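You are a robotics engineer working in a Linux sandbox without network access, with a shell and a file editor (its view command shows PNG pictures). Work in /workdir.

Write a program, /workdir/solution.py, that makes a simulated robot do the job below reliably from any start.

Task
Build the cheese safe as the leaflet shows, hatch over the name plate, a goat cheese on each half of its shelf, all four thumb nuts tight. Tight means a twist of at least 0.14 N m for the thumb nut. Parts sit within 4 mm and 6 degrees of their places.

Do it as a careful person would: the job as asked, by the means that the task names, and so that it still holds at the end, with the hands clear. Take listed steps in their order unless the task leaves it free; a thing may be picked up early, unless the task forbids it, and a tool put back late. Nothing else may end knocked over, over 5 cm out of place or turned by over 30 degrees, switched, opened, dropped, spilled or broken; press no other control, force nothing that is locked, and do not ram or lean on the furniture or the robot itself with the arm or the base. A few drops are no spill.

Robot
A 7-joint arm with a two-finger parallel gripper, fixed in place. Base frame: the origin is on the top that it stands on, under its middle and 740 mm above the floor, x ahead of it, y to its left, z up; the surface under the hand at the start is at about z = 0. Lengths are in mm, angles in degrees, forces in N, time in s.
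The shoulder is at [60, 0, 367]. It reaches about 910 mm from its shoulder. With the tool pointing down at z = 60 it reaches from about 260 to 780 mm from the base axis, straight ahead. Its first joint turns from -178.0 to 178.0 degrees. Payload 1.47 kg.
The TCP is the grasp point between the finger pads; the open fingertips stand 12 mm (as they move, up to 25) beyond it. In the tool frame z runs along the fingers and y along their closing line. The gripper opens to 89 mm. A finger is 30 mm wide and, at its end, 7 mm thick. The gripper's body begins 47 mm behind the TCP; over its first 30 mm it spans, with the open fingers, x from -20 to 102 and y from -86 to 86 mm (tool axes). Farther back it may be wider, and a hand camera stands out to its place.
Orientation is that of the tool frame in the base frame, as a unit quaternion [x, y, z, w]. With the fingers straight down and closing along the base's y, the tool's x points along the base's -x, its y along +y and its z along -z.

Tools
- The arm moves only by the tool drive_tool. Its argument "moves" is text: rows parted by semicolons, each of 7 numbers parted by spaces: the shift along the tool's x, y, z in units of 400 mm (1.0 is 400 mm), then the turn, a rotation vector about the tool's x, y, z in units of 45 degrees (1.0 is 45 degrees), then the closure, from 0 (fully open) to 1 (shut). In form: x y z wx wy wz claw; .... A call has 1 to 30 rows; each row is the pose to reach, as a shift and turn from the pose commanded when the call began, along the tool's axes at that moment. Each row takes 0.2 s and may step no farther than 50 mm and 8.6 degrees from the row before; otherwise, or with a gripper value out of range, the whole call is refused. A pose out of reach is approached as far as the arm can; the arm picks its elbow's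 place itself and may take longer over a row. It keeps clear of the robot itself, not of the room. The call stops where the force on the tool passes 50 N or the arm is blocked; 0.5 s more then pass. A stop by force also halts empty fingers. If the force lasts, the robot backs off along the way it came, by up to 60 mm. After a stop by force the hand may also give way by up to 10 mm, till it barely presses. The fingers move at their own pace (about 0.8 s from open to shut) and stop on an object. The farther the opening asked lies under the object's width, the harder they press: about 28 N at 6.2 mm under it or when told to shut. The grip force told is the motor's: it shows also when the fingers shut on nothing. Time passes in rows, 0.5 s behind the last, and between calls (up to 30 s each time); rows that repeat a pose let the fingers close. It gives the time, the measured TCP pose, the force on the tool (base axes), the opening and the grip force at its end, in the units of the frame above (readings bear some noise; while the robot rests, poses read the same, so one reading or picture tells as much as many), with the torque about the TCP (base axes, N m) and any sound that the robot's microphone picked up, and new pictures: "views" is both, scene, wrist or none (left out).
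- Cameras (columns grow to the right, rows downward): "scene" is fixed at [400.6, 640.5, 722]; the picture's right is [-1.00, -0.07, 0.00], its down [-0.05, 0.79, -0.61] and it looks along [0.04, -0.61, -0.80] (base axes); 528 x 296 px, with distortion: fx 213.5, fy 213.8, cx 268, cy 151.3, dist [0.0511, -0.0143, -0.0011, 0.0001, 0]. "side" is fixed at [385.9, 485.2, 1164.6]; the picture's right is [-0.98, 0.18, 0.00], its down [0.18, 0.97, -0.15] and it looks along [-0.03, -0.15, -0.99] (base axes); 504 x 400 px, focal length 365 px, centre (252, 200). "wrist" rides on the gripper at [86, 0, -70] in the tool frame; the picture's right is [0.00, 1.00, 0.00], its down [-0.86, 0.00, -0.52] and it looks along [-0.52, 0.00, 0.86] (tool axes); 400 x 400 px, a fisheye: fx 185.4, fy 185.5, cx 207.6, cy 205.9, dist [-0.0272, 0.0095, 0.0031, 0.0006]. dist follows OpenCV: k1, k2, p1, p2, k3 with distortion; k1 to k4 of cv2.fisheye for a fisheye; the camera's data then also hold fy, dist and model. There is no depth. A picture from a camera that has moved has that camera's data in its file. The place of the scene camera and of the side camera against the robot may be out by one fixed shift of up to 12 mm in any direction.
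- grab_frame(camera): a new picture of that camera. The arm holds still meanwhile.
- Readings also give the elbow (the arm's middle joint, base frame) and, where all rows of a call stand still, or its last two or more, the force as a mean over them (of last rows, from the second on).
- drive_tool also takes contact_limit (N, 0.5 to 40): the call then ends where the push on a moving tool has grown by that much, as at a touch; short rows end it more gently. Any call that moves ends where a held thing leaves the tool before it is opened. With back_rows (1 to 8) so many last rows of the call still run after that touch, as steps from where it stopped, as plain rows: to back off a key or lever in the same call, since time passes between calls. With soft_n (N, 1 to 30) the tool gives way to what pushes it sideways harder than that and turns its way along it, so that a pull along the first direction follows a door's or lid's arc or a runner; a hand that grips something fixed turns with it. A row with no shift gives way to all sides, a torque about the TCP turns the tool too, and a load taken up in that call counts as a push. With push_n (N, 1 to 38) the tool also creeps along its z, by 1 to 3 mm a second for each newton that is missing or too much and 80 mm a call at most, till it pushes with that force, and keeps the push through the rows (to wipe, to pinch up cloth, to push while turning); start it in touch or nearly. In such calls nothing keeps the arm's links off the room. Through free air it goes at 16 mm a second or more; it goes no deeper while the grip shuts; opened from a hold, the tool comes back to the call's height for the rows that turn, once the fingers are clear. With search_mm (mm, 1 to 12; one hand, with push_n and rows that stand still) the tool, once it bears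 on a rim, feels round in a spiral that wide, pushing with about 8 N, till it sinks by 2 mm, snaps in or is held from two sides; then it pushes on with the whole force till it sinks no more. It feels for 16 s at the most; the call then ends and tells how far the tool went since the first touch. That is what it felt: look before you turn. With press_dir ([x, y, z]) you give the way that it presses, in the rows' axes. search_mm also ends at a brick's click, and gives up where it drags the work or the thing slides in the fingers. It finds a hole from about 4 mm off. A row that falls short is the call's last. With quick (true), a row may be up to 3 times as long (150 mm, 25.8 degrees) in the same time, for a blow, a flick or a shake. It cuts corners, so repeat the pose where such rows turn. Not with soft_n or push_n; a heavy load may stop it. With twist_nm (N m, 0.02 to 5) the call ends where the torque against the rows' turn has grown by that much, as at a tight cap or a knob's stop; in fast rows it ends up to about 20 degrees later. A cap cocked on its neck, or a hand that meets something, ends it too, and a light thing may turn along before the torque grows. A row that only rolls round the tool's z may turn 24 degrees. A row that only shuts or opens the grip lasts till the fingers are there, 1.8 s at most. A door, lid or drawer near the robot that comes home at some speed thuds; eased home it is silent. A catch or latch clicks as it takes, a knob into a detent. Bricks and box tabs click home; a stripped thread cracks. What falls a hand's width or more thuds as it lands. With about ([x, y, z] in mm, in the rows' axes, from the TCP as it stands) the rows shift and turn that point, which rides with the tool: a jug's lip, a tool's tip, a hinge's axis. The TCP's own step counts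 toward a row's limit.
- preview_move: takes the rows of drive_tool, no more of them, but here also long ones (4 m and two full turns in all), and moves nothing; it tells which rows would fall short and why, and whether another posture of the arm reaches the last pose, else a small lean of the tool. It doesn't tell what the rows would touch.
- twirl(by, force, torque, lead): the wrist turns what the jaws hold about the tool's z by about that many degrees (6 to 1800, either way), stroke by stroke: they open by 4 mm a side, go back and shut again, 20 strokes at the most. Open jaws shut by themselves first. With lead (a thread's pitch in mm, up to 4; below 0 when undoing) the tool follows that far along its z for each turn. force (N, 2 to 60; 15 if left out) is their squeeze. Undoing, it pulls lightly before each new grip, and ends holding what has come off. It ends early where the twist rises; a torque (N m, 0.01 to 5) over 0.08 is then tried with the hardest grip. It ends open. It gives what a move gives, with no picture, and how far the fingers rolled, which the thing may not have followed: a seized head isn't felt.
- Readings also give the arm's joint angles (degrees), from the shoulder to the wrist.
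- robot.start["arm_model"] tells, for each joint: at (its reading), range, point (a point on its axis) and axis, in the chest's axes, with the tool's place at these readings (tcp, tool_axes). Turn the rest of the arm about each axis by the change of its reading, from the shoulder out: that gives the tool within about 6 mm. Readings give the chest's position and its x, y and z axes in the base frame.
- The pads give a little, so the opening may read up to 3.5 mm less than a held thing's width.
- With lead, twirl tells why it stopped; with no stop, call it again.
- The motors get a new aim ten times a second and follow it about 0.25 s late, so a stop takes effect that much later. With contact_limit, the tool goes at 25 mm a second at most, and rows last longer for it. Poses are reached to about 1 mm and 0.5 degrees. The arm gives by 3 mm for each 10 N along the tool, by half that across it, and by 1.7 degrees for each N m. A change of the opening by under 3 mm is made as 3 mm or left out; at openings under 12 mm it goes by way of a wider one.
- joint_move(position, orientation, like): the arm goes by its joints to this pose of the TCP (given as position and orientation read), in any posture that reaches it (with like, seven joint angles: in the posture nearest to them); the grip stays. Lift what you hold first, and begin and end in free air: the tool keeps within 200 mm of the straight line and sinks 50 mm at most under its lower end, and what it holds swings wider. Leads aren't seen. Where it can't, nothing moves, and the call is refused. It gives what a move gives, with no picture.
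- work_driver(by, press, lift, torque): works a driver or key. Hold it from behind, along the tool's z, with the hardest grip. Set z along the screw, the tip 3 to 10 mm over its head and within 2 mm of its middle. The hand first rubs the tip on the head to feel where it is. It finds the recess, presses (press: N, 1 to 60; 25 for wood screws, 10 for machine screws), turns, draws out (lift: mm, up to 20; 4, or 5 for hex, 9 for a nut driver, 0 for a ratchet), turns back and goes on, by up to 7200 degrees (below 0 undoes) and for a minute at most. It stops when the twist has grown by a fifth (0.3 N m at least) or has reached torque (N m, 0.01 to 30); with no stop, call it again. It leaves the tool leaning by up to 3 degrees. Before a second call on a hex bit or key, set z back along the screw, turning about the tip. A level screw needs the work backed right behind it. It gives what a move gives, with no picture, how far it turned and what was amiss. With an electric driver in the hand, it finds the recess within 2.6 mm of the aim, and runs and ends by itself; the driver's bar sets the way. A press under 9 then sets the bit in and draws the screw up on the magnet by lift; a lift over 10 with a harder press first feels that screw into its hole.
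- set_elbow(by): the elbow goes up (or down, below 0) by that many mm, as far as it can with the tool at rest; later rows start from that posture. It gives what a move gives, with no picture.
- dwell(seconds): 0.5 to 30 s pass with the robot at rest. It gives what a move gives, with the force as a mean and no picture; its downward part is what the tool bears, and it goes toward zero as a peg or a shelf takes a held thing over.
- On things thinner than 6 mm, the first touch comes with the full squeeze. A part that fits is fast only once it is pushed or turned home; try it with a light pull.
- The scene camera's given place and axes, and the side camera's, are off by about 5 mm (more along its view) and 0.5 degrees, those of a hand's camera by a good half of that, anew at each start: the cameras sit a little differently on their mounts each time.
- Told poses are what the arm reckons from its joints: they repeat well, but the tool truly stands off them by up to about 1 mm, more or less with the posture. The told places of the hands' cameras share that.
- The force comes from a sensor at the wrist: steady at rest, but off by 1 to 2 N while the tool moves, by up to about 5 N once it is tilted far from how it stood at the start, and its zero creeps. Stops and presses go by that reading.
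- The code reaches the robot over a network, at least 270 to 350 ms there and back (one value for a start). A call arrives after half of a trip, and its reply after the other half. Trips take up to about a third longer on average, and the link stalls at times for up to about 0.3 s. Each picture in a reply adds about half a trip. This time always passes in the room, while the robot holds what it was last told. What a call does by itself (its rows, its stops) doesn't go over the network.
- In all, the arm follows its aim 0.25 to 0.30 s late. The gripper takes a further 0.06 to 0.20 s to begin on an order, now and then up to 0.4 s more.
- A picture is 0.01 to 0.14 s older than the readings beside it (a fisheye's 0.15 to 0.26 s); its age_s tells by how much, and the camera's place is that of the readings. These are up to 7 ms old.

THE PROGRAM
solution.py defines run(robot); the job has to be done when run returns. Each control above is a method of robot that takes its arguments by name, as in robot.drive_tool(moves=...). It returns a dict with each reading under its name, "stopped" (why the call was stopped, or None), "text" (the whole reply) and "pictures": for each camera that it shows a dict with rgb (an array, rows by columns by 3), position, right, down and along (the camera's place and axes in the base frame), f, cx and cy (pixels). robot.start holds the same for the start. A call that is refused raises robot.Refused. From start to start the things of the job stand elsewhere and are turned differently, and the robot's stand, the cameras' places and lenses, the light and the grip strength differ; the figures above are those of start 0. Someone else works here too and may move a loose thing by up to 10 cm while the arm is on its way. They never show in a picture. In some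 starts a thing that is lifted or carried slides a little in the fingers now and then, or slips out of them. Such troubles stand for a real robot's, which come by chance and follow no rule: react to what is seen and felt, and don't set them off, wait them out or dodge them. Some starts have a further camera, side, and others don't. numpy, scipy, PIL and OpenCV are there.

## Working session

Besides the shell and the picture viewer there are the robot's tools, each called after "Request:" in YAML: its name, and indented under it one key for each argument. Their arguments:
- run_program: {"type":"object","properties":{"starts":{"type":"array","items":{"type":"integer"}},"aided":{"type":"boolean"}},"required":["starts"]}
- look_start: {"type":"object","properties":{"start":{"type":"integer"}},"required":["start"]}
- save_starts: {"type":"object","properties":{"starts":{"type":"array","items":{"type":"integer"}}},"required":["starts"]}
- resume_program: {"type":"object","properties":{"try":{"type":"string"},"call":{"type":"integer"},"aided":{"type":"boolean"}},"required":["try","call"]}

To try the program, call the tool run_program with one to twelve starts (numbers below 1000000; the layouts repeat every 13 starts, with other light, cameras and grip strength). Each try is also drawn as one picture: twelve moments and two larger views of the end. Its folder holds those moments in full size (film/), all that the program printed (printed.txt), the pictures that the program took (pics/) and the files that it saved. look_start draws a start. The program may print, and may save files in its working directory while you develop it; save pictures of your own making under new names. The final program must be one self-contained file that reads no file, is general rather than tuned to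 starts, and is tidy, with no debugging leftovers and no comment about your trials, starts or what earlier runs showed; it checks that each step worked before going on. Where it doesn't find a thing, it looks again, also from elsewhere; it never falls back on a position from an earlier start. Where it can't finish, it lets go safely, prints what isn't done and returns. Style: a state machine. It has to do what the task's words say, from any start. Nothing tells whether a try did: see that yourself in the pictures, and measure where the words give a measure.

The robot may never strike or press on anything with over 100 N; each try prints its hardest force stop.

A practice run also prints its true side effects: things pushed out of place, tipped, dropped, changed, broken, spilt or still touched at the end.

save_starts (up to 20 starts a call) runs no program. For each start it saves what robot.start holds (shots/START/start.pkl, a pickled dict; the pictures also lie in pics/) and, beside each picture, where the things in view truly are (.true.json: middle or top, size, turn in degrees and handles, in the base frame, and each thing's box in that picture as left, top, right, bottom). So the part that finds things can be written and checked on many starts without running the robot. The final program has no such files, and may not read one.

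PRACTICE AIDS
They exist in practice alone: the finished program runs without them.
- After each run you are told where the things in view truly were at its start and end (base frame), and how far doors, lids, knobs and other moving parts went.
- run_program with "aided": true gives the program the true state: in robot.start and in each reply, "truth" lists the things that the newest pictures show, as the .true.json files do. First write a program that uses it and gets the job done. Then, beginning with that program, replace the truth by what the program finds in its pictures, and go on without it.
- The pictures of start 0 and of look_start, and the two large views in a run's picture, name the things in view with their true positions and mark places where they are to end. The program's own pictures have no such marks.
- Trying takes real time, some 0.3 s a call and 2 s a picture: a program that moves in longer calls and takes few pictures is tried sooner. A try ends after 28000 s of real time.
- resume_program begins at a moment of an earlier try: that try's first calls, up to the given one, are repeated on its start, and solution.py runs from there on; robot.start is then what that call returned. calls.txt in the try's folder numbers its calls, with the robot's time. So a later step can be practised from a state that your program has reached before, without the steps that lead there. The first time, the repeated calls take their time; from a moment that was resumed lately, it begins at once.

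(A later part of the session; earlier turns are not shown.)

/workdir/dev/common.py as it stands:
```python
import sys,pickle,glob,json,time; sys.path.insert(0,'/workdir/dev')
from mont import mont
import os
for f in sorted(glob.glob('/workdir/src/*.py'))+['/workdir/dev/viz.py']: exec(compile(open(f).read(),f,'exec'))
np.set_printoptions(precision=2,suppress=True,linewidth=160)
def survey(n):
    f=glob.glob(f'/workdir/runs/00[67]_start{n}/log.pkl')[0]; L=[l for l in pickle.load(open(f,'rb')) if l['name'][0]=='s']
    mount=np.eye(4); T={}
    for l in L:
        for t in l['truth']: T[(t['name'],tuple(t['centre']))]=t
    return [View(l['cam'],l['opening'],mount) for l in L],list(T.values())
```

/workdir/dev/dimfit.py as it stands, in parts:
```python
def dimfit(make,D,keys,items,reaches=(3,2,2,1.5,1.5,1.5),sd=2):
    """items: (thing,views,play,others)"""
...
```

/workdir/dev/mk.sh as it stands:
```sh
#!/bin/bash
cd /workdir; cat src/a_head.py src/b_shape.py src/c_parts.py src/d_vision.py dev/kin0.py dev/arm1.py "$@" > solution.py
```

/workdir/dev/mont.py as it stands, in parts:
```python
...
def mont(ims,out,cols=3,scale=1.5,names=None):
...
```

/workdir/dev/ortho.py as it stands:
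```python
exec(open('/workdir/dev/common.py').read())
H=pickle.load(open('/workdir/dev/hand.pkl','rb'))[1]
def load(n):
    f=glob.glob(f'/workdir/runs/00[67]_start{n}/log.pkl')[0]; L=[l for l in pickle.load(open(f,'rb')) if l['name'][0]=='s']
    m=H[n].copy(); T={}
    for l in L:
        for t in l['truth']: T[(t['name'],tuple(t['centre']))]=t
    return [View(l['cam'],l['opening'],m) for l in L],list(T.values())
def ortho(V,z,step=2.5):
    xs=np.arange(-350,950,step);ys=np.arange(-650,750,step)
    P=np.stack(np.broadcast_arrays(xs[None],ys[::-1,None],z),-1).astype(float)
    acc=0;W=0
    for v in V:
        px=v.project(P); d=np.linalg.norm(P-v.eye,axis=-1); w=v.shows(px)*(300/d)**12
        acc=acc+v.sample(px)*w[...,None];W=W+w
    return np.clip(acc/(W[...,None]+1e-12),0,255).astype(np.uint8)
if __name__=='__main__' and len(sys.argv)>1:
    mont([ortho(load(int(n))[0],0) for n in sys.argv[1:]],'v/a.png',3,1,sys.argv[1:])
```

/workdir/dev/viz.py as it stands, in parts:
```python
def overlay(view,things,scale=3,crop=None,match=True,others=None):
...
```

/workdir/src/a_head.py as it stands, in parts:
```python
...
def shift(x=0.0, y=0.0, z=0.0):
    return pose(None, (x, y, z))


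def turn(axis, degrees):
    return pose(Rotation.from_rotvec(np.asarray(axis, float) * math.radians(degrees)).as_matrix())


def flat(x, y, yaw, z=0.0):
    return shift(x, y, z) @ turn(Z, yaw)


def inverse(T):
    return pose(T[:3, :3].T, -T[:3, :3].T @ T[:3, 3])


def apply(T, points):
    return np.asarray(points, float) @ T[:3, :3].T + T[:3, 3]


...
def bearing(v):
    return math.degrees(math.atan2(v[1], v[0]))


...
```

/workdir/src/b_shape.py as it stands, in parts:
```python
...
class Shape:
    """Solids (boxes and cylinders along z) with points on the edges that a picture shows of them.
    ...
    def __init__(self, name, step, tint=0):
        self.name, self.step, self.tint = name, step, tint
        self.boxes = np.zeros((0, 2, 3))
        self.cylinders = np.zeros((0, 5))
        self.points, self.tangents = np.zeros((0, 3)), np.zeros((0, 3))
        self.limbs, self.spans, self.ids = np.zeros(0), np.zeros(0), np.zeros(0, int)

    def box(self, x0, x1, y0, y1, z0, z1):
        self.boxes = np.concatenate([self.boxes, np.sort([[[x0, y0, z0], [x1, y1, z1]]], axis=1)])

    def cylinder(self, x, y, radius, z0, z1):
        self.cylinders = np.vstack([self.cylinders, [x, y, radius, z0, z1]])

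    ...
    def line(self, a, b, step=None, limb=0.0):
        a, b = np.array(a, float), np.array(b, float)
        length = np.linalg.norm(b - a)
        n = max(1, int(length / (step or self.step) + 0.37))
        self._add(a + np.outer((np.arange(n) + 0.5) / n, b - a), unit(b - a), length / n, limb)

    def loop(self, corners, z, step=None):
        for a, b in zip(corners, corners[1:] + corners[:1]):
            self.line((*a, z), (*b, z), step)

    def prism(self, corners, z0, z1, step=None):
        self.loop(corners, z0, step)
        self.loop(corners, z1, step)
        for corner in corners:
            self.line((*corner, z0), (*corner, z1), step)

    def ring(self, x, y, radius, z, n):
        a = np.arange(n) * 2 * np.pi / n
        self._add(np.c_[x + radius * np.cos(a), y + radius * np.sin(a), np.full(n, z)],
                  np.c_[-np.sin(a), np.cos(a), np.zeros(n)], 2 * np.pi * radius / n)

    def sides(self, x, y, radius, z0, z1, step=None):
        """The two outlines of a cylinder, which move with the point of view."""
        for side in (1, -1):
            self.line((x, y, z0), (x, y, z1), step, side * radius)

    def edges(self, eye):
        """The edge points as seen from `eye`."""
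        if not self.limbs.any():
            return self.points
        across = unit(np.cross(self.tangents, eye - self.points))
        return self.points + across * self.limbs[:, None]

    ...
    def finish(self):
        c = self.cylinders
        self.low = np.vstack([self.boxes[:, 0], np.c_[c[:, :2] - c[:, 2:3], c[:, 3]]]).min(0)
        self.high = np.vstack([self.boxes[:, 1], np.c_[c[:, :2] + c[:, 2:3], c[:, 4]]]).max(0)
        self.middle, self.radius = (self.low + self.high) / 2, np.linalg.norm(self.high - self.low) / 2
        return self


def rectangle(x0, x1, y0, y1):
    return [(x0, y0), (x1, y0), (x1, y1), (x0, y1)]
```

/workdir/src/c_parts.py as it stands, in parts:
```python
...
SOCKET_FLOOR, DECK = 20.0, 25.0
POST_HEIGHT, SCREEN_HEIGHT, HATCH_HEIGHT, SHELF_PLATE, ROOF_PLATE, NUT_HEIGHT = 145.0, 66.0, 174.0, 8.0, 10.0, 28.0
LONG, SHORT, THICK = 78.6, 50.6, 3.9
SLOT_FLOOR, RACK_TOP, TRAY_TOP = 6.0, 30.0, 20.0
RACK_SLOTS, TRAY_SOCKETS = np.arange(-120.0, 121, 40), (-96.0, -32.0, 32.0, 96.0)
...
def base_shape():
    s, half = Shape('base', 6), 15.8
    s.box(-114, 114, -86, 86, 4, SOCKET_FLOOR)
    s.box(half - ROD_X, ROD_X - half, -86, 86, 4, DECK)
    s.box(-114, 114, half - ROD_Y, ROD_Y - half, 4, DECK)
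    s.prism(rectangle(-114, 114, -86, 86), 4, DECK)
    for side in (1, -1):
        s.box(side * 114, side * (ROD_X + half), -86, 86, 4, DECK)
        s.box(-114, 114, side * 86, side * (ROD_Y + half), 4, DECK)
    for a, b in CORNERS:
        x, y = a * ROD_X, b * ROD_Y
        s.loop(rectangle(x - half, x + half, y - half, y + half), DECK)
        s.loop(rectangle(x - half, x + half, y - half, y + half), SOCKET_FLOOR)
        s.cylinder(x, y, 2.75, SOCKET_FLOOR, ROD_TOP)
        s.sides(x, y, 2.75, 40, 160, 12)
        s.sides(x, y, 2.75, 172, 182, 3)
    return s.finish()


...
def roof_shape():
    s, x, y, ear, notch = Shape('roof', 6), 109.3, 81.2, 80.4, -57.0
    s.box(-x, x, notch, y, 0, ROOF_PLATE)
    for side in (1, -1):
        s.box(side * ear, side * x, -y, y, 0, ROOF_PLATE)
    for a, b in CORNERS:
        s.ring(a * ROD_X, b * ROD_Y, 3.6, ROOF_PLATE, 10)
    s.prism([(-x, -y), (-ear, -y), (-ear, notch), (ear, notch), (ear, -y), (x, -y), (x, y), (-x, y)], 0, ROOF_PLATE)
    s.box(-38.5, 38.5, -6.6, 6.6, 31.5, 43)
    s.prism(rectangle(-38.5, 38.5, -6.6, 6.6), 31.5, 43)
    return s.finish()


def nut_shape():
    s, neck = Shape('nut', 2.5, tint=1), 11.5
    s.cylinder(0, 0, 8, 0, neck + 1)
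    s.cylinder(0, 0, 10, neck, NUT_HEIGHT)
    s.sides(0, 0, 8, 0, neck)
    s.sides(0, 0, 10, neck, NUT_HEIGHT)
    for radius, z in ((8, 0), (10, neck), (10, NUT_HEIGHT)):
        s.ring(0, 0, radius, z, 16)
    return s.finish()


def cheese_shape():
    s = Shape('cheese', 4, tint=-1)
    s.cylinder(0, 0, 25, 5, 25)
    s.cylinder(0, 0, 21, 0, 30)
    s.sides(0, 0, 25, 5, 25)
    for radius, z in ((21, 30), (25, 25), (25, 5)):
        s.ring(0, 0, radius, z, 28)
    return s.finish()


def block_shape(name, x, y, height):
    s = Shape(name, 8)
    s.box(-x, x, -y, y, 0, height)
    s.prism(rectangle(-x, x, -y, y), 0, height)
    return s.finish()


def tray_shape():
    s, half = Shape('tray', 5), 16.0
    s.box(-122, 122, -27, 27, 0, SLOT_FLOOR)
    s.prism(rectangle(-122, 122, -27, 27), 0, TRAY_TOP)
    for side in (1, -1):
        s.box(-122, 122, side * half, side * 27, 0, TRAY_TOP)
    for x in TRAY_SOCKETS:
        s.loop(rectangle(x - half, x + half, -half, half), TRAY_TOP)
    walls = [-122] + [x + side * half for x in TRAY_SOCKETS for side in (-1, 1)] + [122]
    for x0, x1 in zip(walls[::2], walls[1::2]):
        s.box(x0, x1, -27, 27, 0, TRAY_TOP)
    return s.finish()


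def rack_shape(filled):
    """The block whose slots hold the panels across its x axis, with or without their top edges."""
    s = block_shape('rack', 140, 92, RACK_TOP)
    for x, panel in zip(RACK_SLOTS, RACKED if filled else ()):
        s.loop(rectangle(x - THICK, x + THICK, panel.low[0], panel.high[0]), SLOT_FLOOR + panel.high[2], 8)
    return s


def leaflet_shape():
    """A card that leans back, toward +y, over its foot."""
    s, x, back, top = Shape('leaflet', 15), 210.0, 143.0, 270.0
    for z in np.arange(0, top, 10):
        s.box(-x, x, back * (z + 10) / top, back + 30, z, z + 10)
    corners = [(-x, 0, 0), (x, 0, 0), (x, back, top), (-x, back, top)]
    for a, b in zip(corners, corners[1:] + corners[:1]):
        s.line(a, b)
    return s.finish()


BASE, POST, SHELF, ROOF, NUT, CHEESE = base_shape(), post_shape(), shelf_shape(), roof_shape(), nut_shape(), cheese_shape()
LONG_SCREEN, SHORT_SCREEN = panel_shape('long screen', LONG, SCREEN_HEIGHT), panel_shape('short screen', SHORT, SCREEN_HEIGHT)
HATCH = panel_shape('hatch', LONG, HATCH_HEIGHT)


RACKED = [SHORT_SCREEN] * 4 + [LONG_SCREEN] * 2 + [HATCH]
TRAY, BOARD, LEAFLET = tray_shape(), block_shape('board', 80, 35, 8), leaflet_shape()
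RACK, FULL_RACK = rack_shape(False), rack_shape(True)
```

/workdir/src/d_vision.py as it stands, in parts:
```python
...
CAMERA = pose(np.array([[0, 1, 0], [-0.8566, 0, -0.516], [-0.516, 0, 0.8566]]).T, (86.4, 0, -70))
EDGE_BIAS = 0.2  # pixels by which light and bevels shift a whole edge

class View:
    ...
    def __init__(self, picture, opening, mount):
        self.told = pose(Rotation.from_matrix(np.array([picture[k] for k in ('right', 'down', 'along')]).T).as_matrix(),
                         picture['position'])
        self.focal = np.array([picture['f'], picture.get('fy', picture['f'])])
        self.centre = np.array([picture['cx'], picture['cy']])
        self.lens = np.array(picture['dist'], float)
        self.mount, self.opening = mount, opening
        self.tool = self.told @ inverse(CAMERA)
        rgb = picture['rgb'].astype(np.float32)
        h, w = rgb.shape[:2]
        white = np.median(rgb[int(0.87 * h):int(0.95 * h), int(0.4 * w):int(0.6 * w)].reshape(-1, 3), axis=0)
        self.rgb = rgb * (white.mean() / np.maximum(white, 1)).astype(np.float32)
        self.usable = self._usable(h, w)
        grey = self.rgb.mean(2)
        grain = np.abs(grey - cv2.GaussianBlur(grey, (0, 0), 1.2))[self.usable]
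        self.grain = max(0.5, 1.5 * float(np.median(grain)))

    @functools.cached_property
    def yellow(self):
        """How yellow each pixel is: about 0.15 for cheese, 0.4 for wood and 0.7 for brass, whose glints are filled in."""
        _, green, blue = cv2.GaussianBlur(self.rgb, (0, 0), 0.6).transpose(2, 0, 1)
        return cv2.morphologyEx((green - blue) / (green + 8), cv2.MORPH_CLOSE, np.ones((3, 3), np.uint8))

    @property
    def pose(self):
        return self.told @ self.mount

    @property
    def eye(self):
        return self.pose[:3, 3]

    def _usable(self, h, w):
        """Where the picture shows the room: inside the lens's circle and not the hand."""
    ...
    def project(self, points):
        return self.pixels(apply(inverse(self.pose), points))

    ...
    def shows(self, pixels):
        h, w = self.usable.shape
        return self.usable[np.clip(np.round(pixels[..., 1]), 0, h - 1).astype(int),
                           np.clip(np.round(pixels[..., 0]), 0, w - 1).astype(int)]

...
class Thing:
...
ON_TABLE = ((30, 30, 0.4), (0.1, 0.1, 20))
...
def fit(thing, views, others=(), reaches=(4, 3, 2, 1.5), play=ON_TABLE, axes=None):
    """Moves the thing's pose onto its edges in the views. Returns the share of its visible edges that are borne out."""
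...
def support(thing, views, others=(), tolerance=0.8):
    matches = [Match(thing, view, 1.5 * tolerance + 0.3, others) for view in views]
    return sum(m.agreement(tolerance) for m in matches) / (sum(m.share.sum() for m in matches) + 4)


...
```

View /workdir/v/a.png

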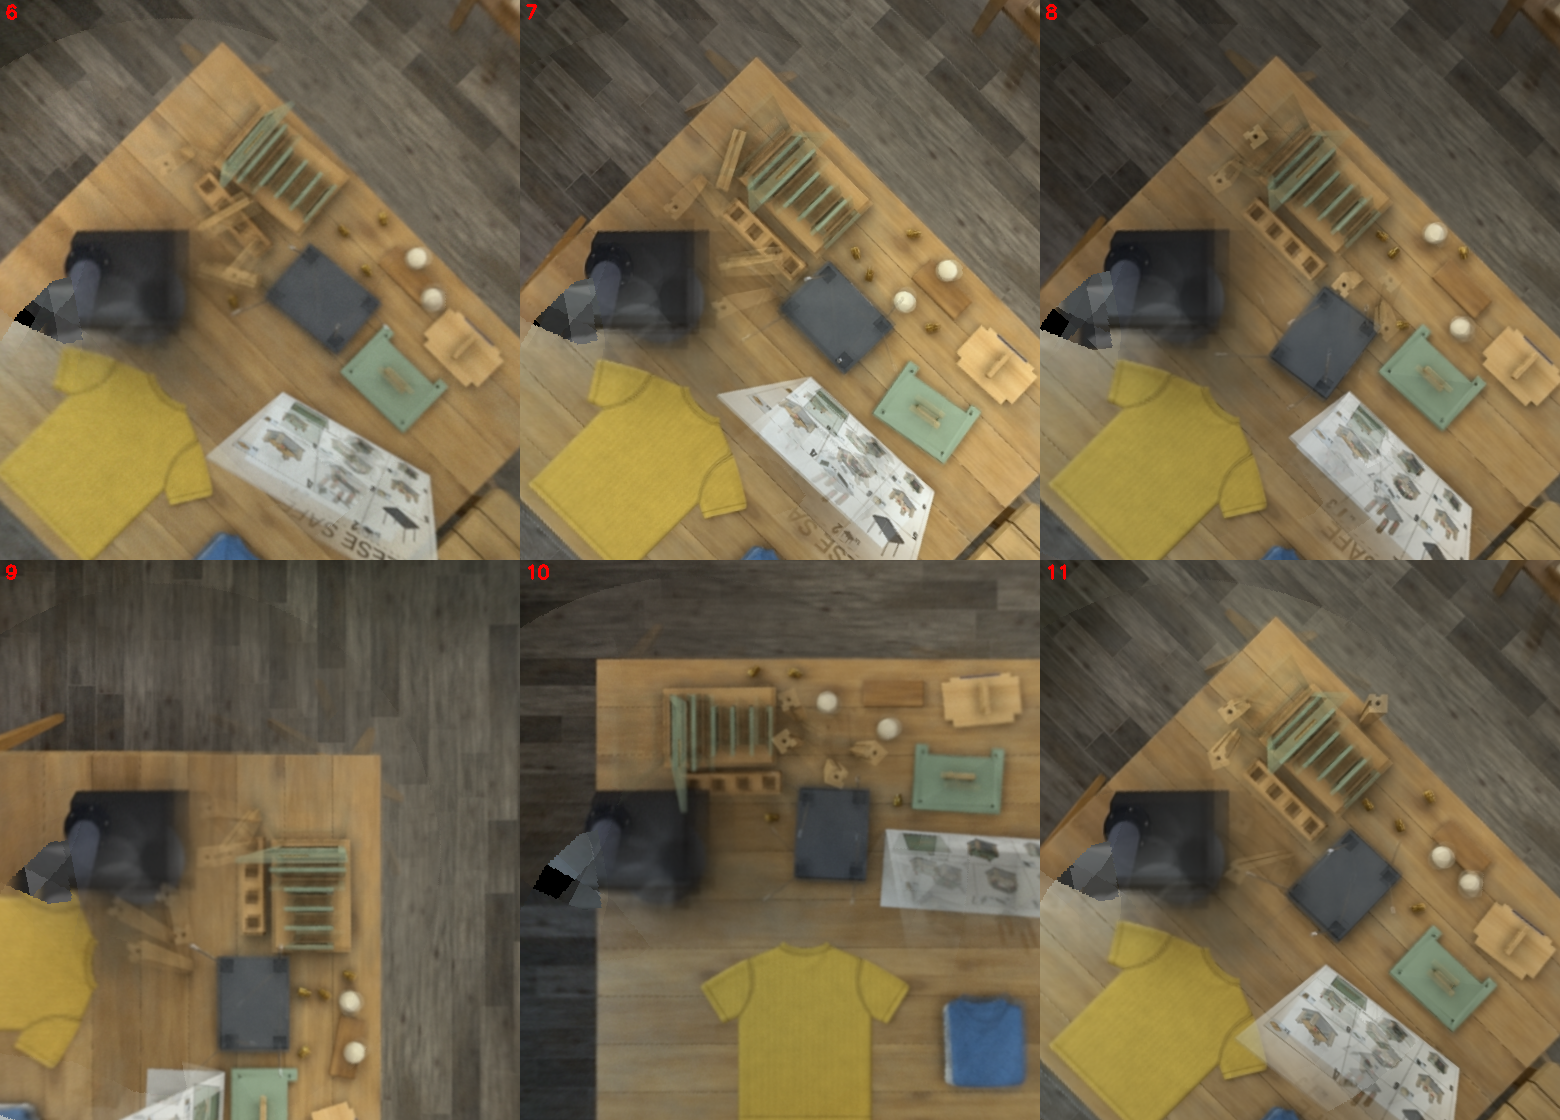

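```bash
cd /workdir && python - <<'E'
s=open('src/b_shape.py').read()
s=s.replace("""        self.limbs, self.spans, self.ids = np.zeros(0), np.zeros(0), np.zeros(0, int)
""","""        self.limbs, self.spans, self.ids = np.zeros(0), np.zeros(0), np.zeros(0, int)
        self.colour, self.painted, self.unpainted = None, np.zeros((0, 3)), np.zeros((0, 3))
""")
s=s.replace("""    def edges(self, eye):""","""    def paint(self, colour, inside, outside=()):
        \"\"\"Points that show the thing's colour, and points beside it that do not.\"\"\"
        self.colour, self.painted, self.unpainted = colour, np.reshape(inside, (-1, 3)), np.reshape(outside, (-1, 3))

    def edges(self, eye):""")
s+='''

def oval(x, y, z, n=12):
    a = np.arange(n) * 2 * np.pi / n
    return np.c_[x * np.cos(a), y * np.sin(a), np.full(n, z)]


def border(x, y, z):
    return [(a * x, b * y, z) for a in (-1, -0.5, 0, 0.5, 1) for b in (-1, -0.5, 0, 0.5, 1) if max(abs(a), abs(b)) == 1]
'''
open('src/b_shape.py','w').write(s)
s=open('src/c_parts.py').read()
s=s.replace("""        s.sides(x, y, 2.75, 172, 182, 3)
""","""        s.sides(x, y, 2.75, 172, 182, 3)
    s.paint('slate', border(107, 79, DECK), border(126, 98, DECK))
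""")
s=s.replace("""    s.prism(rectangle(-38.5, 38.5, -6.6, 6.6), 31.5, 43)
""","""    s.prism(rectangle(-38.5, 38.5, -6.6, 6.6), 31.5, 43)
    s.paint('green', border(100, 50, ROOF_PLATE))
""")
s=s.replace("""        s.ring(0, 0, radius, z, 28)
""","""        s.ring(0, 0, radius, z, 28)
    s.paint('cheese', oval(15, 15, 27), oval(38, 38, 27))
""")
s=s.replace("""        s.line(a, b)
    return s.finish()
""","""        s.line(a, b)
    s.paint('paper', [(u, back * z / top, z) for z in (12, 135, 258) for u in np.linspace(12 - x, x - 12, 7)],
            [(u, back * z / top, z) for z in (12, 135, 258) for u in (-x - 15, x + 15)]
            + [(u, y, z) for y, z in ((-20, 0), (back + 15, 300)) for u in (-150, 0, 150)])
    return s.finish()
""")
s=s.replace("""def block_shape(name, x, y, height):
    s = Shape(name, 8)
""","""def block_shape(name, x, y, height):
    s = Shape(name, 8)
    s.paint('wood', border(x - 8, y - 8, height))
""")
open('src/c_parts.py','w').write(s)
s=open('src/d_vision.py').read()
s=s.replace("""    @property
    def pose(self):""","""    def likeness(self, colour):
        \"\"\"How like the named colour each pixel is, from 0 to 1.\"\"\"
        red, green, blue = cv2.GaussianBlur(self.rgb, (0, 0), 0.7).transpose(2, 0, 1) + 2
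        warm, warm_spread, yellow, yellow_spread, least_light = COLOURS[colour]
        away = (((red - green) / (red + green) - warm) / warm_spread) ** 2 + (((green - blue) / (green + blue) - yellow) / yellow_spread) ** 2
        return np.clip(8 * (green / self.light - least_light), 0, 1) / (1 + away ** 2)

    @property
    def pose(self):""")
s=s.replace("""        self.grain = max(""","""        self.light = float(np.percentile(grey[self.usable], 70))
        self.grain = max(""")
s=s.replace("""EDGE_BIAS =""","""# redness and its spread, yellowness and its spread, least brightness against the table
COLOURS = {'wood': (0.1, 0.05, 0.2, 0.09, 0), 'slate': (-0.02, 0.03, -0.01, 0.05, 0), 'green': (-0.06, 0.04, 0.09, 0.07, 0),
           'cheese': (0.02, 0.035, 0.085, 0.04, 0.8), 'paper': (0, 0.03, 0, 0.05, 0.8), 'brass': (0.12, 0.12, 0.65, 0.3, 0)}
EDGE_BIAS =""")
open('src/d_vision.py','w').write(s)
E
cat > src/e_find.py <<'E'


# ---------------------------------------------------------------- finding things

class Maps:
    """Maps of level planes: the edges and colours on which the views agree there, in a square round `centre`."""

    def __init__(self, views, centre, half, step):
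        self.views, self.step, self.size = views, step, 8 * math.ceil(half / step / 4)
        self.origin = np.asarray(centre[:2], float) - (self.size - 1) / 2 * step
        self.edges, self.colours = functools.cache(self._edges), functools.cache(self._colours)

    def _fused(self, z, images, feature=lambda plane: plane):
        coarse = (np.arange(self.size // 8) * 8 + 3.5) * self.step
        points = np.stack(np.broadcast_arrays(self.origin[0] + coarse, self.origin[1] + coarse[:, None], z), -1)
        fused, total = 0, 0.02
        for view, image in zip(self.views, images):
            pixels = cv2.resize(view.project(points).astype(np.float32), (self.size,) * 2)
            nearness = (300 / np.linalg.norm(points - view.eye, axis=-1)) ** 4 * (view.eye[2] > z + 30)
            weight = cv2.resize(nearness.astype(np.float32), (self.size,) * 2)
            weight *= cv2.remap(view.usable.view(np.uint8), pixels, None, cv2.INTER_NEAREST)
            fused, total = fused + weight * feature(cv2.remap(image, pixels, None, cv2.INTER_LINEAR)), total + weight
        return fused / total

    def _edges(self, z):
        """The edges at the height z as a complex map with doubled angles, split into its two parts."""
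        def slope(plane):
            plane = cv2.GaussianBlur(plane, (0, 0), 0.8)
            across = cv2.Sobel(plane, -1, 1, 0) + 1j * cv2.Sobel(plane, -1, 0, 1)
            return across / np.hypot(np.abs(across), np.float32(0.2))
        edge = self._fused(z, (np.log(view.rgb[..., 0] + view.rgb[..., 1] + 40) for view in self.views), slope) ** 2
        return [cv2.GaussianBlur(np.ascontiguousarray(part), (0, 0), 0.8) for part in (edge.real, edge.imag)]

    def _colours(self, colour, z):
        return self._fused(z, (view.likeness(colour) for view in self.views))

    def colour_at(self, colour, z, points):
        cells = ((np.asarray(points)[..., :2] - self.origin) / self.step).reshape(-1, 2)
        return ndimage.map_coordinates(self.colours(colour, z), cells.T[::-1], order=1).reshape(np.shape(points)[:-1])

    def _terms(self, shape, rest, heights):
        """The shape as a sum of shifted maps: for each its place, a key for the map, a weight and the edge's normal."""
        terms = []
        for point, tangent, span in zip(apply(rest, shape.points), shape.tangents @ rest[:3, :3].T, shape.spans):
            z = min(heights, key=lambda height: abs(height - point[2]))
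            if abs(z - point[2]) < 4 and abs(tangent[2]) < 0.3:
                terms.append([complex(*point[:2]), z, span, complex(-tangent[1], tangent[0])])
        length = sum(term[2] for term in terms)
        for term in terms:
            term[2] /= length
        for points, sign in ((shape.painted, 1), (shape.unpainted, -1)):
            terms += [[complex(x, y), round(z), 0.6 * sign / len(points), None] for x, y, z in apply(rest, points)]
        return terms

    def peaks(self, shape, rest, heights, count, period=360.0):
        """The likeliest poses `flat(x, y, yaw) @ rest` of a shape, going by its colour and its edges at these heights."""
        terms, n = self._terms(shape, rest, heights), self.size
        radius = max(abs(term[0]) for term in terms)
        pad = int(radius / self.step) + 2
        padded = functools.cache(lambda z, plain: [np.pad(part, pad) for part in
                                                   ([self.colours(shape.colour, z)] if plain else self.edges(z))])
        best, best_yaw = np.full((n, n), -1, np.float32), np.zeros((n, n), np.float32)
        for yaw in np.linspace(0, period, math.ceil(math.radians(period) * max(radius, 25) / (2.5 * self.step)), endpoint=False):
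            spin, score = np.exp(1j * math.radians(yaw)), np.zeros((n, n), np.float32)
            for spot, z, weight, normal in terms:
                row, column = pad + round((spot * spin).imag / self.step), pad + round((spot * spin).real / self.step)
                doubled = 1 if normal is None else (normal * spin) ** 2
                for part, factor in zip(padded(z, normal is None), (doubled.real, doubled.imag)):
                    cv2.scaleAdd(part[row:row + n, column:column + n], factor * weight, score, score)
            best_yaw[score > best] = yaw
            best = np.maximum(best, score)
        rows, columns = np.nonzero(best == cv2.dilate(best, np.ones((2 * int(12 / self.step) + 1,) * 2, np.uint8)))
        order = np.argsort(-best[rows, columns])[:count]
        return [(float(best[r, c]), Thing(shape, flat(*(self.origin + np.array([c, r]) * self.step), best_yaw[r, c]) @ rest))
                for r, c in zip(rows[order], columns[order])]


def nearest_views(views, point, count):
    """The views that show the point from nearest."""
    showing = [view for view in views if view.shows(view.project(point))]
    return sorted(showing, key=lambda view: np.linalg.norm(view.eye - point))[:count]
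E
cat > dev/t18.py <<'E'
exec(open('/workdir/dev/ortho.py').read().split("if __name__")[0])
I=np.eye(4);R={}
for n in map(int,sys.argv[1:]):
    V,T=load(n);t0=time.time();M=Maps(V,(250,-60),800,4.);R[n]={};o=''
    for sh,hs,per in ((BASE,[25],180),(ROOF,[10,43],360),(SHELF,[8,33],360),(FULL_RACK,[30,72,180],360),(TRAY,[20],180),(BOARD,[8],180),(LEAFLET,[0,270],360)):
        C=M.peaks(sh,I,hs,3,per);F=[]
        for s,t in C:
            W=nearest_views(V,t.middle,6);F.append(fit(t,W,reaches=(4,3,2)))
        o+=' |%s %s %d,%d,%d'%(sh.name[:4],' '.join('%d/%d'%(100*c[0],100*f) for c,f in zip(C[:2],F)),*C[0][1].pose[:2,3],bearing(C[0][1].pose[:3,0]))
        R[n][sh.name]=[t.pose for s,t in C]
    print(n,o,'%.1fs'%(time.time()-t0))
pickle.dump(R,open('dev/det0.pkl','wb'))
E
python dev/t18.py 1 2 3 4 5 6 7 8 9 10 11 12 13
```

```text
1  |base 58/62 35/31 291,-53,48 |roof 95/80 43/28 567,-187,134 |shel 42/70 20/27 750,-118,137 |rack 85/71 71/33 309,276,134 |tray 49/75 33/60 157,188,135 |boar 89/33 87/31 562,168,132 |leaf 70/62 67/38 508,-341,144 8.1s
2  |base 72/74 38/33 429,-17,135 |roof 100/77 49/26 614,-241,160 |shel 38/78 24/36 802,-110,133 |rack 89/78 75/51 325,312,135 |tray 61/87 44/64 231,188,135 |boar 83/34 82/48 605,-655,45 |leaf 70/58 60/42 480,-368,130 8.7s
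3  |base 64/70 37/31 316,-38,43 |roof 97/86 45/32 579,-209,135 |shel 42/79 24/34 779,-53,135 |rack 82/78 79/61 289,367,130 |tray 39/78 28/46 198,215,132 |boar 83/30 83/51 822,-365,45 |leaf 72/60 58/36 504,-348,129 8.5s
4  |base 76/78 42/36 457,196,173 |roof 91/85 79/59 707,202,-178 |shel 39/73 22/19 799,377,-174 |rack 94/83 78/66 158,354,172 |tray 47/73 38/61 180,195,0 |boar 86/37 86/33 604,-657,0 |leaf 69/66 62/40 728,45,173 8.4s
5  |base 81/76 44/35 234,-308,90 |roof 95/89 80/57 265,-603,92 |shel 42/86 22/29 452,-627,82 |rack 85/77 77/59 387,2,93 |tray 45/78 36/60 244,-28,89 |boar 88/47 88/30 206,-461,1 |leaf 92/71 84/47 123,-523,90 8.6s
6  |base 70/67 36/33 458,0,139 |roof 99/85 65/51 633,-198,135 |shel 38/69 22/21 805,-120,135 |rack 91/72 74/55 350,324,139 |tray 29/60 27/22 234,213,130 |boar 84/52 81/35 930,-551,135 |leaf 70/45 58/31 533,-340,150 9.0s
7  |base 77/80 40/37 442,-45,134 |roof 93/86 46/29 664,-282,144 |shel 41/84 25/38 838,-162,137 |rack 92/79 73/58 360,276,134 |tray 51/81 33/57 265,152,135 |boar 84/31 83/48 563,-157,55 |leaf 75/67 62/44 526,-341,137 8.6s
8  |base 73/75 38/36 364,-109,52 |roof 99/89 47/35 628,-194,136 |shel 43/80 20/37 852,-166,135 |rack 93/79 77/57 360,277,135 |tray 61/87 41/62 265,153,135 |boar 82/32 82/33 343,159,132 |leaf 73/62 59/43 573,-381,136 8.0s
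9  |base 77/72 42/31 285,-360,90 |roof 105/79 65/41 310,-631,89 |shel 42/71 28/25 497,-708,107 |rack 94/74 72/59 430,-87,90 |tray 46/74 41/60 287,-65,89 |boar 87/27 82/36 410,-445,80 |leaf 70/60 69/70 203,-659,87 8.7s
10  |base 66/68 33/27 431,63,87 |roof 84/80 42/34 741,200,176 |shel 39/65 22/19 800,401,-174 |rack 94/76 78/46 145,336,-179 |tray 49/69 36/56 181,195,0 |boar 90/42 89/47 187,464,0 |leaf 76/60 75/60 770,60,176 7.9s
11  |base 74/77 41/36 411,-65,46 |roof 98/84 49/32 654,-297,136 |shel 43/79 23/29 832,-201,141 |rack 95/78 79/57 360,276,135 |tray 60/86 42/63 265,152,135 |boar 83/26 82/34 310,-189,140 |leaf 67/59 56/35 525,-395,140 8.0s
12  |base 78/76 44/34 421,-17,134 |roof 94/87 46/25 632,-249,135 |shel 41/81 22/35 792,-126,136 |rack 97/80 79/49 344,326,131 |tray 63/87 43/65 229,188,135 |boar 96/50 87/46 535,-142,45 |leaf 69/50 60/31 528,-348,123 7.8s
13  |base 58/72 35/39 358,186,0 |roof 91/85 44/35 611,186,-173 |shel 38/75 22/33 781,419,-23 |rack 71/84 71/59 49,374,178 |tray 30/57 24/37 78,195,0 |boar 84/35 78/30 508,-658,-2 |leaf 65/45 65/46 973,-55,89 7.7s
```

```bash
cd /workdir && cat > dev/t20.py <<'E'
exec(open('/workdir/dev/ortho.py').read().split("if __name__")[0]);exec(open('/workdir/dev/dimfit.py').read())
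R=pickle.load(open('dev/det0.pkl','rb'));L={n:load(n)[0] for n in (2,4,7,8,10,11)}
def items(name,sh,play=ON_TABLE): return [(t:=Thing(sh,R[n][name][0]),nearest_views(V,t.middle,7),play,[]) for n,V in L.items()]
def blk(D): return block_shape('b',D['x'],D['y'],D['z'])
D=dict(x=140.,y=92.,z=30.);I=items('rack',RACK);dimfit(blk,D,list(D),I,reaches=(4,4,3,2,2,1.5),sd=5)
for (t,V,*_) in I[:3]:
    o=[]
    for x,p in zip(RACK_SLOTS,RACKED):
        u=Thing(p,t.pose@flat(x,0,90,6));s=fit(u,V,play=((5,5,.3),(.3,.3,3)));o.append(apply(inverse(t.pose),u.pose[:3,3])[:2])
    print(np.array(o).T.round(1).tolist())
def tray(D):
    s=block_shape('t',D['x'],D['y'],D['z'])
    for k in (-1.5,-.5,.5,1.5): s.loop(rectangle(k*D['p']-D['h'],k*D['p']+D['h'],-D['h'],D['h']),D['z'],5)
    return s
D=dict(x=122.,y=27.,z=20.,p=64.,h=16.);dimfit(tray,D,list(D),items('tray',TRAY),sd=4)
I=[(t:=Thing(BOARD,flat(*p)),nearest_views(L[n],t.middle,7),ON_TABLE,[]) for n,p in ((10,(583,417,0)),(4,(607,420,0)),(8,(706,30,135)),(2,(667,63,135)))]
D=dict(x=76.,y=33.,z=8.);dimfit(blk,D,list(D),I,reaches=(6,5,4,3,2,2,1.5),sd=5);print([(t.pose[:2,3],support(t,V)) for t,V,*_ in I])
def leaf(D):
    s=Shape('l',15);s.cylinder(0,0,1,0,1);c=[(-D['x'],0,D['z0']),(D['x'],0,D['z0']),(D['x'],D['b'],D['z']),(-D['x'],D['b'],D['z'])]
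    for a,b in zip(c,c[1:]+c[:1]): s.line(a,b,np.linalg.norm(np.subtract(a,b))/20)
    return s.finish()
D=dict(x=210.,z0=0.,b=143.,z=270.);I=[i for i,n in zip(items('leaflet',LEAFLET),L) if n!=10];dimfit(leaf,D,list(D),I,reaches=(12,10,8,6,4,3,2,2,1.5),sd=15);print([(t.pose[:2,3],round(support(t,V),2)) for t,V,*_ in I])
mont([overlay(v,[I[1][0]],1.4) for v in I[1][1][:6]],'v/a.png',3,1)
E
python dev/t20.py
```

```text
mad 0.23 x=138.05(0.08) y=91.97(0.07) z=28.13(0.22)
[[-119.8, -79.9, -40.0, -0.1, 40.2, 80.3, 120.0], [0.3, 0.2, 0.4, 0.5, 0.0, 0.3, 0.3]]
[[-120.3, -80.3, -39.8, 0.0, 39.9, 80.1, 119.8], [0.2, 0.0, 0.2, 0.2, 0.3, 0.1, 0.3]]
[[-120.1, -80.0, -39.9, -0.0, 40.0, 79.9, 119.8], [0.3, 0.1, 0.1, 0.3, 0.3, 0.2, 0.3]]
mad 0.18 x=122.08(0.11) y=26.89(0.08) z=19.81(0.18) p=64.02(0.05) h=15.70(0.04)
mad 0.38 x=75.03(0.15) y=31.03(0.12) z=6.46(0.35)
[(array([584.29, 415.44]), np.float64(0.6412189473583196)), (array([604.48, 416.81]), np.float64(0.6731544898671799)), (array([703.65,  26.36]), np.float64(0.7159627836138878)), (array([669.03,  61.16]), np.float64(0.6628831402506274))]
mad 0.23 x=211.22(0.15) z0=5.36(0.31) b=151.57(0.27) z=266.88(0.26)
[(array([ 486.25, -365.76]), np.float64(0.83)), (array([727.96,  50.32]), np.float64(0.79)), (array([ 530.63, -337.88]), np.float64(0.87)), (array([ 574.99, -376.08]), np.float64(0.84)), (array([ 530.86, -392.75]), np.float64(0.81))]
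```

View /workdir/v/a.png

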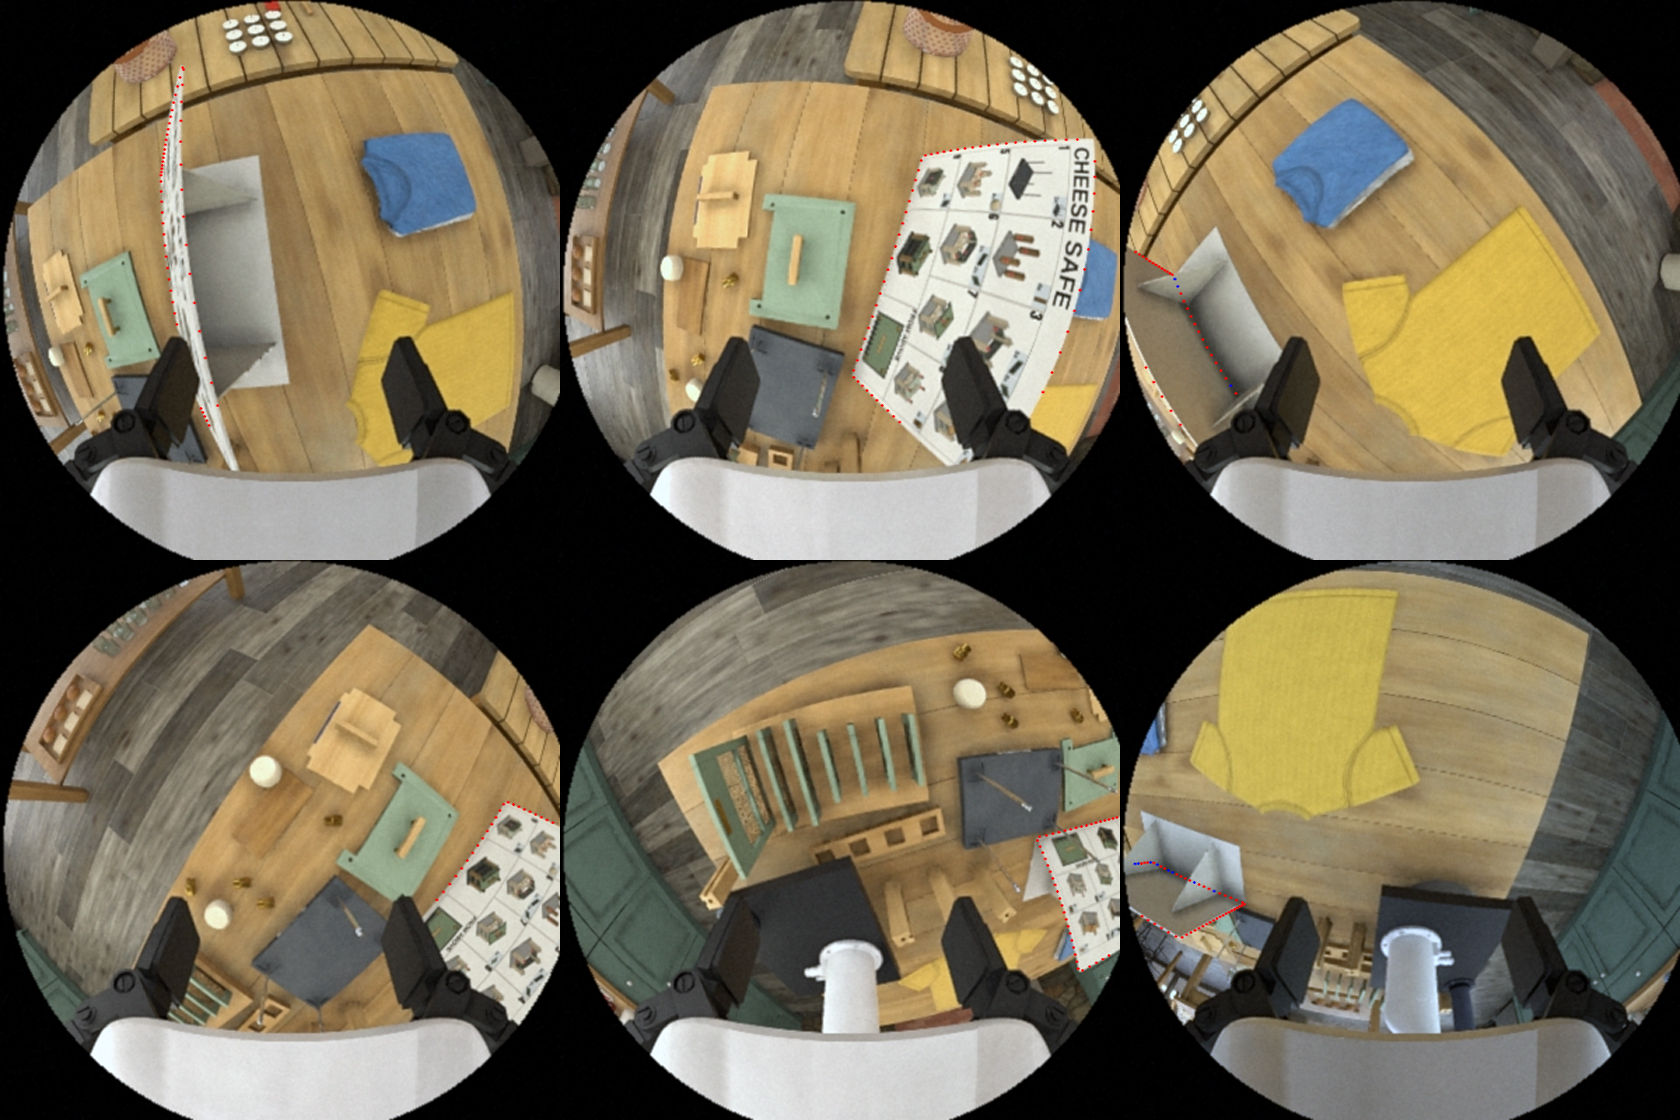

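```bash
cd /workdir && python - <<'E'
s=open('src/c_parts.py').read()
i=s.index('def leaflet_shape');j=s.index('BASE, POST, SHELF')
s=s[:i]+'''def leaflet_shape():
    """A card that faces -y, with the prop behind it; it stands as LEANING_BACK has it."""
    s, x, top = Shape('leaflet', 15), 211.0, 302.0
    s.box(-x, x, 0.5, 6, 0, top)
    s.box(-170, 170, 6, 170, 0, 200)
    corners = [(-x, 0, 0), (x, 0, 0), (x, 0, top), (-x, 0, top)]
    for a, b in zip(corners, corners[1:] + corners[:1]):
        s.line(a, b)
    s.paint('paper', [(u, 0, z) for z in (12, 150, 290) for u in np.linspace(12 - x, x - 12, 7)],
            [(u, 0, z) for z in (12, 150, 290) for u in (-x - 15, x + 15)]
            + [(u, y, z) for y, z in ((-18, -16), (0, 330)) for u in (-150, 0, 150)])
    return s.finish()


'''+s[j:]
s=s.replace("block_shape('rack', 140, 92","block_shape('rack', 138, 92").replace("6.0, 30.0, 20.0","6.0, 28.0, 20.0").replace("Shape('tray', 5), 16.0","Shape('tray', 5), 15.7").replace("'board', 80, 35, 8","'board', 75, 31, 7")
s+="LEANING_BACK = shift(z=5.4) @ turn(X, -30)\n"
s=s.replace("""        s.ring(0, 0, radius, z, 16)
""","""        s.ring(0, 0, radius, z, 16)
""")
open('src/c_parts.py','w').write(s)
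E
cat > dev/t21.py <<'E'
exec(open('/workdir/dev/ortho.py').read().split("if __name__")[0])
for n in range(1,14):
    V,T=load(n);print(n,' | '.join('%d,%d y%d t%d %d..%d'%(*t['centre'][:2],t['yaw'],t['tilt'],*t['foot_top_z']) for t in T if 'post' in t['name'] or 'cheese' in t['name'] or 'nut' in t['name']))
E
python dev/t21.py
```

```text
1 240,55 y-43 t90 0..30 | -84,315 y-175 t90 0..30 | 42,298 y106 t90 0..30 | 207,431 y-83 t0 0..145 | 564,7 y104 t14 -4..43 | 499,125 y-22 t12 -2..40
2 523,100 y-20 t0 0..145 | 529,237 y19 t0 0..145 | 508,308 y-36 t0 0..145 | 246,483 y3 t0 0..145 | 665,-50 y51 t0 0..30 | 737,50 y-15 t20 -4..47
3 424,-125 y42 t0 0..145 | 24,322 y67 t90 0..30 | 179,239 y-48 t0 6..151 | 162,527 y112 t0 0..145 | 672,91 y22 t0 8..38 | 552,151 y-115 t12 -2..40
4 -83,254 y89 t0 0..145 | 366,51 y-147 t0 0..145 | 272,78 y-159 t0 0..145 | 179,77 y-80 t0 0..145 | 656,464 y-3 t13 -1..40 | 402,395 y126 t0 0..30
5 218,144 y95 t90 0..30 | 93,-188 y-114 t0 0..145 | 189,-5 y-2 t0 0..145 | 245,66 y-90 t0 6..151 | 491,-431 y12 t0 8..38 | 491,-334 y34 t0 8..38
6 296,140 y-49 t0 6..151 | 232,67 y73 t90 0..30 | 222,225 y-139 t85 16..59 | 116,367 y-153 t0 0..145 | 727,4 y14 t21 -5..48 | 688,103 y149 t17 -3..44
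7 242,100 y45 t80 0..59 | 278,13 y115 t0 0..145 | 179,354 y-17 t90 0..30 | 100,296 y136 t0 0..145 | 608,-4 y60 t0 0..30 | 715,73 y76 t19 -4..46
8 197,408 y126 t0 0..145 | 438,49 y-132 t0 0..145 | 507,-23 y134 t0 0..145 | 138,336 y28 t0 0..145 | 634,161 y55 t0 0..30 | 698,-74 y-118 t0 0..30
9 116,-267 y100 t0 0..145 | 285,109 y98 t0 0..145 | 88,-200 y150 t0 0..145 | 287,31 y-90 t0 6..151 | 535,-479 y-122 t0 8..38 | 521,-354 y5 t0 0..30
10 348,360 y-160 t0 0..145 | 489,273 y135 t0 0..145 | 426,234 y-20 t0 0..145 | 340,292 y-55 t0 0..145 | 414,388 y72 t0 0..30 | 566,326 y24 t0 0..30
11 138,311 y18 t0 0..145 | 267,5 y61 t0 0..145 | 463,353 y89 t0 0..145 | 157,387 y37 t0 0..145 | 720,-60 y-20 t14 -3..43 | 649,7 y-124 t13 -2..41
12 555,214 y-90 t0 0..145 | 140,429 y46 t0 0..145 | 70,321 y0 t90 0..30 | 18,257 y123 t0 0..145 | 587,18 y-1 t0 0..30 | 651,130 y-61 t18 -3..44
13 346,392 y-169 t0 0..145 | 209,74 y161 t0 0..145 | -153,259 y-137 t0 0..145 | 212,-10 y5 t0 0..145 | 468,357 y100 t0 0..30 | 441,471 y-164 t12 -2..40
```

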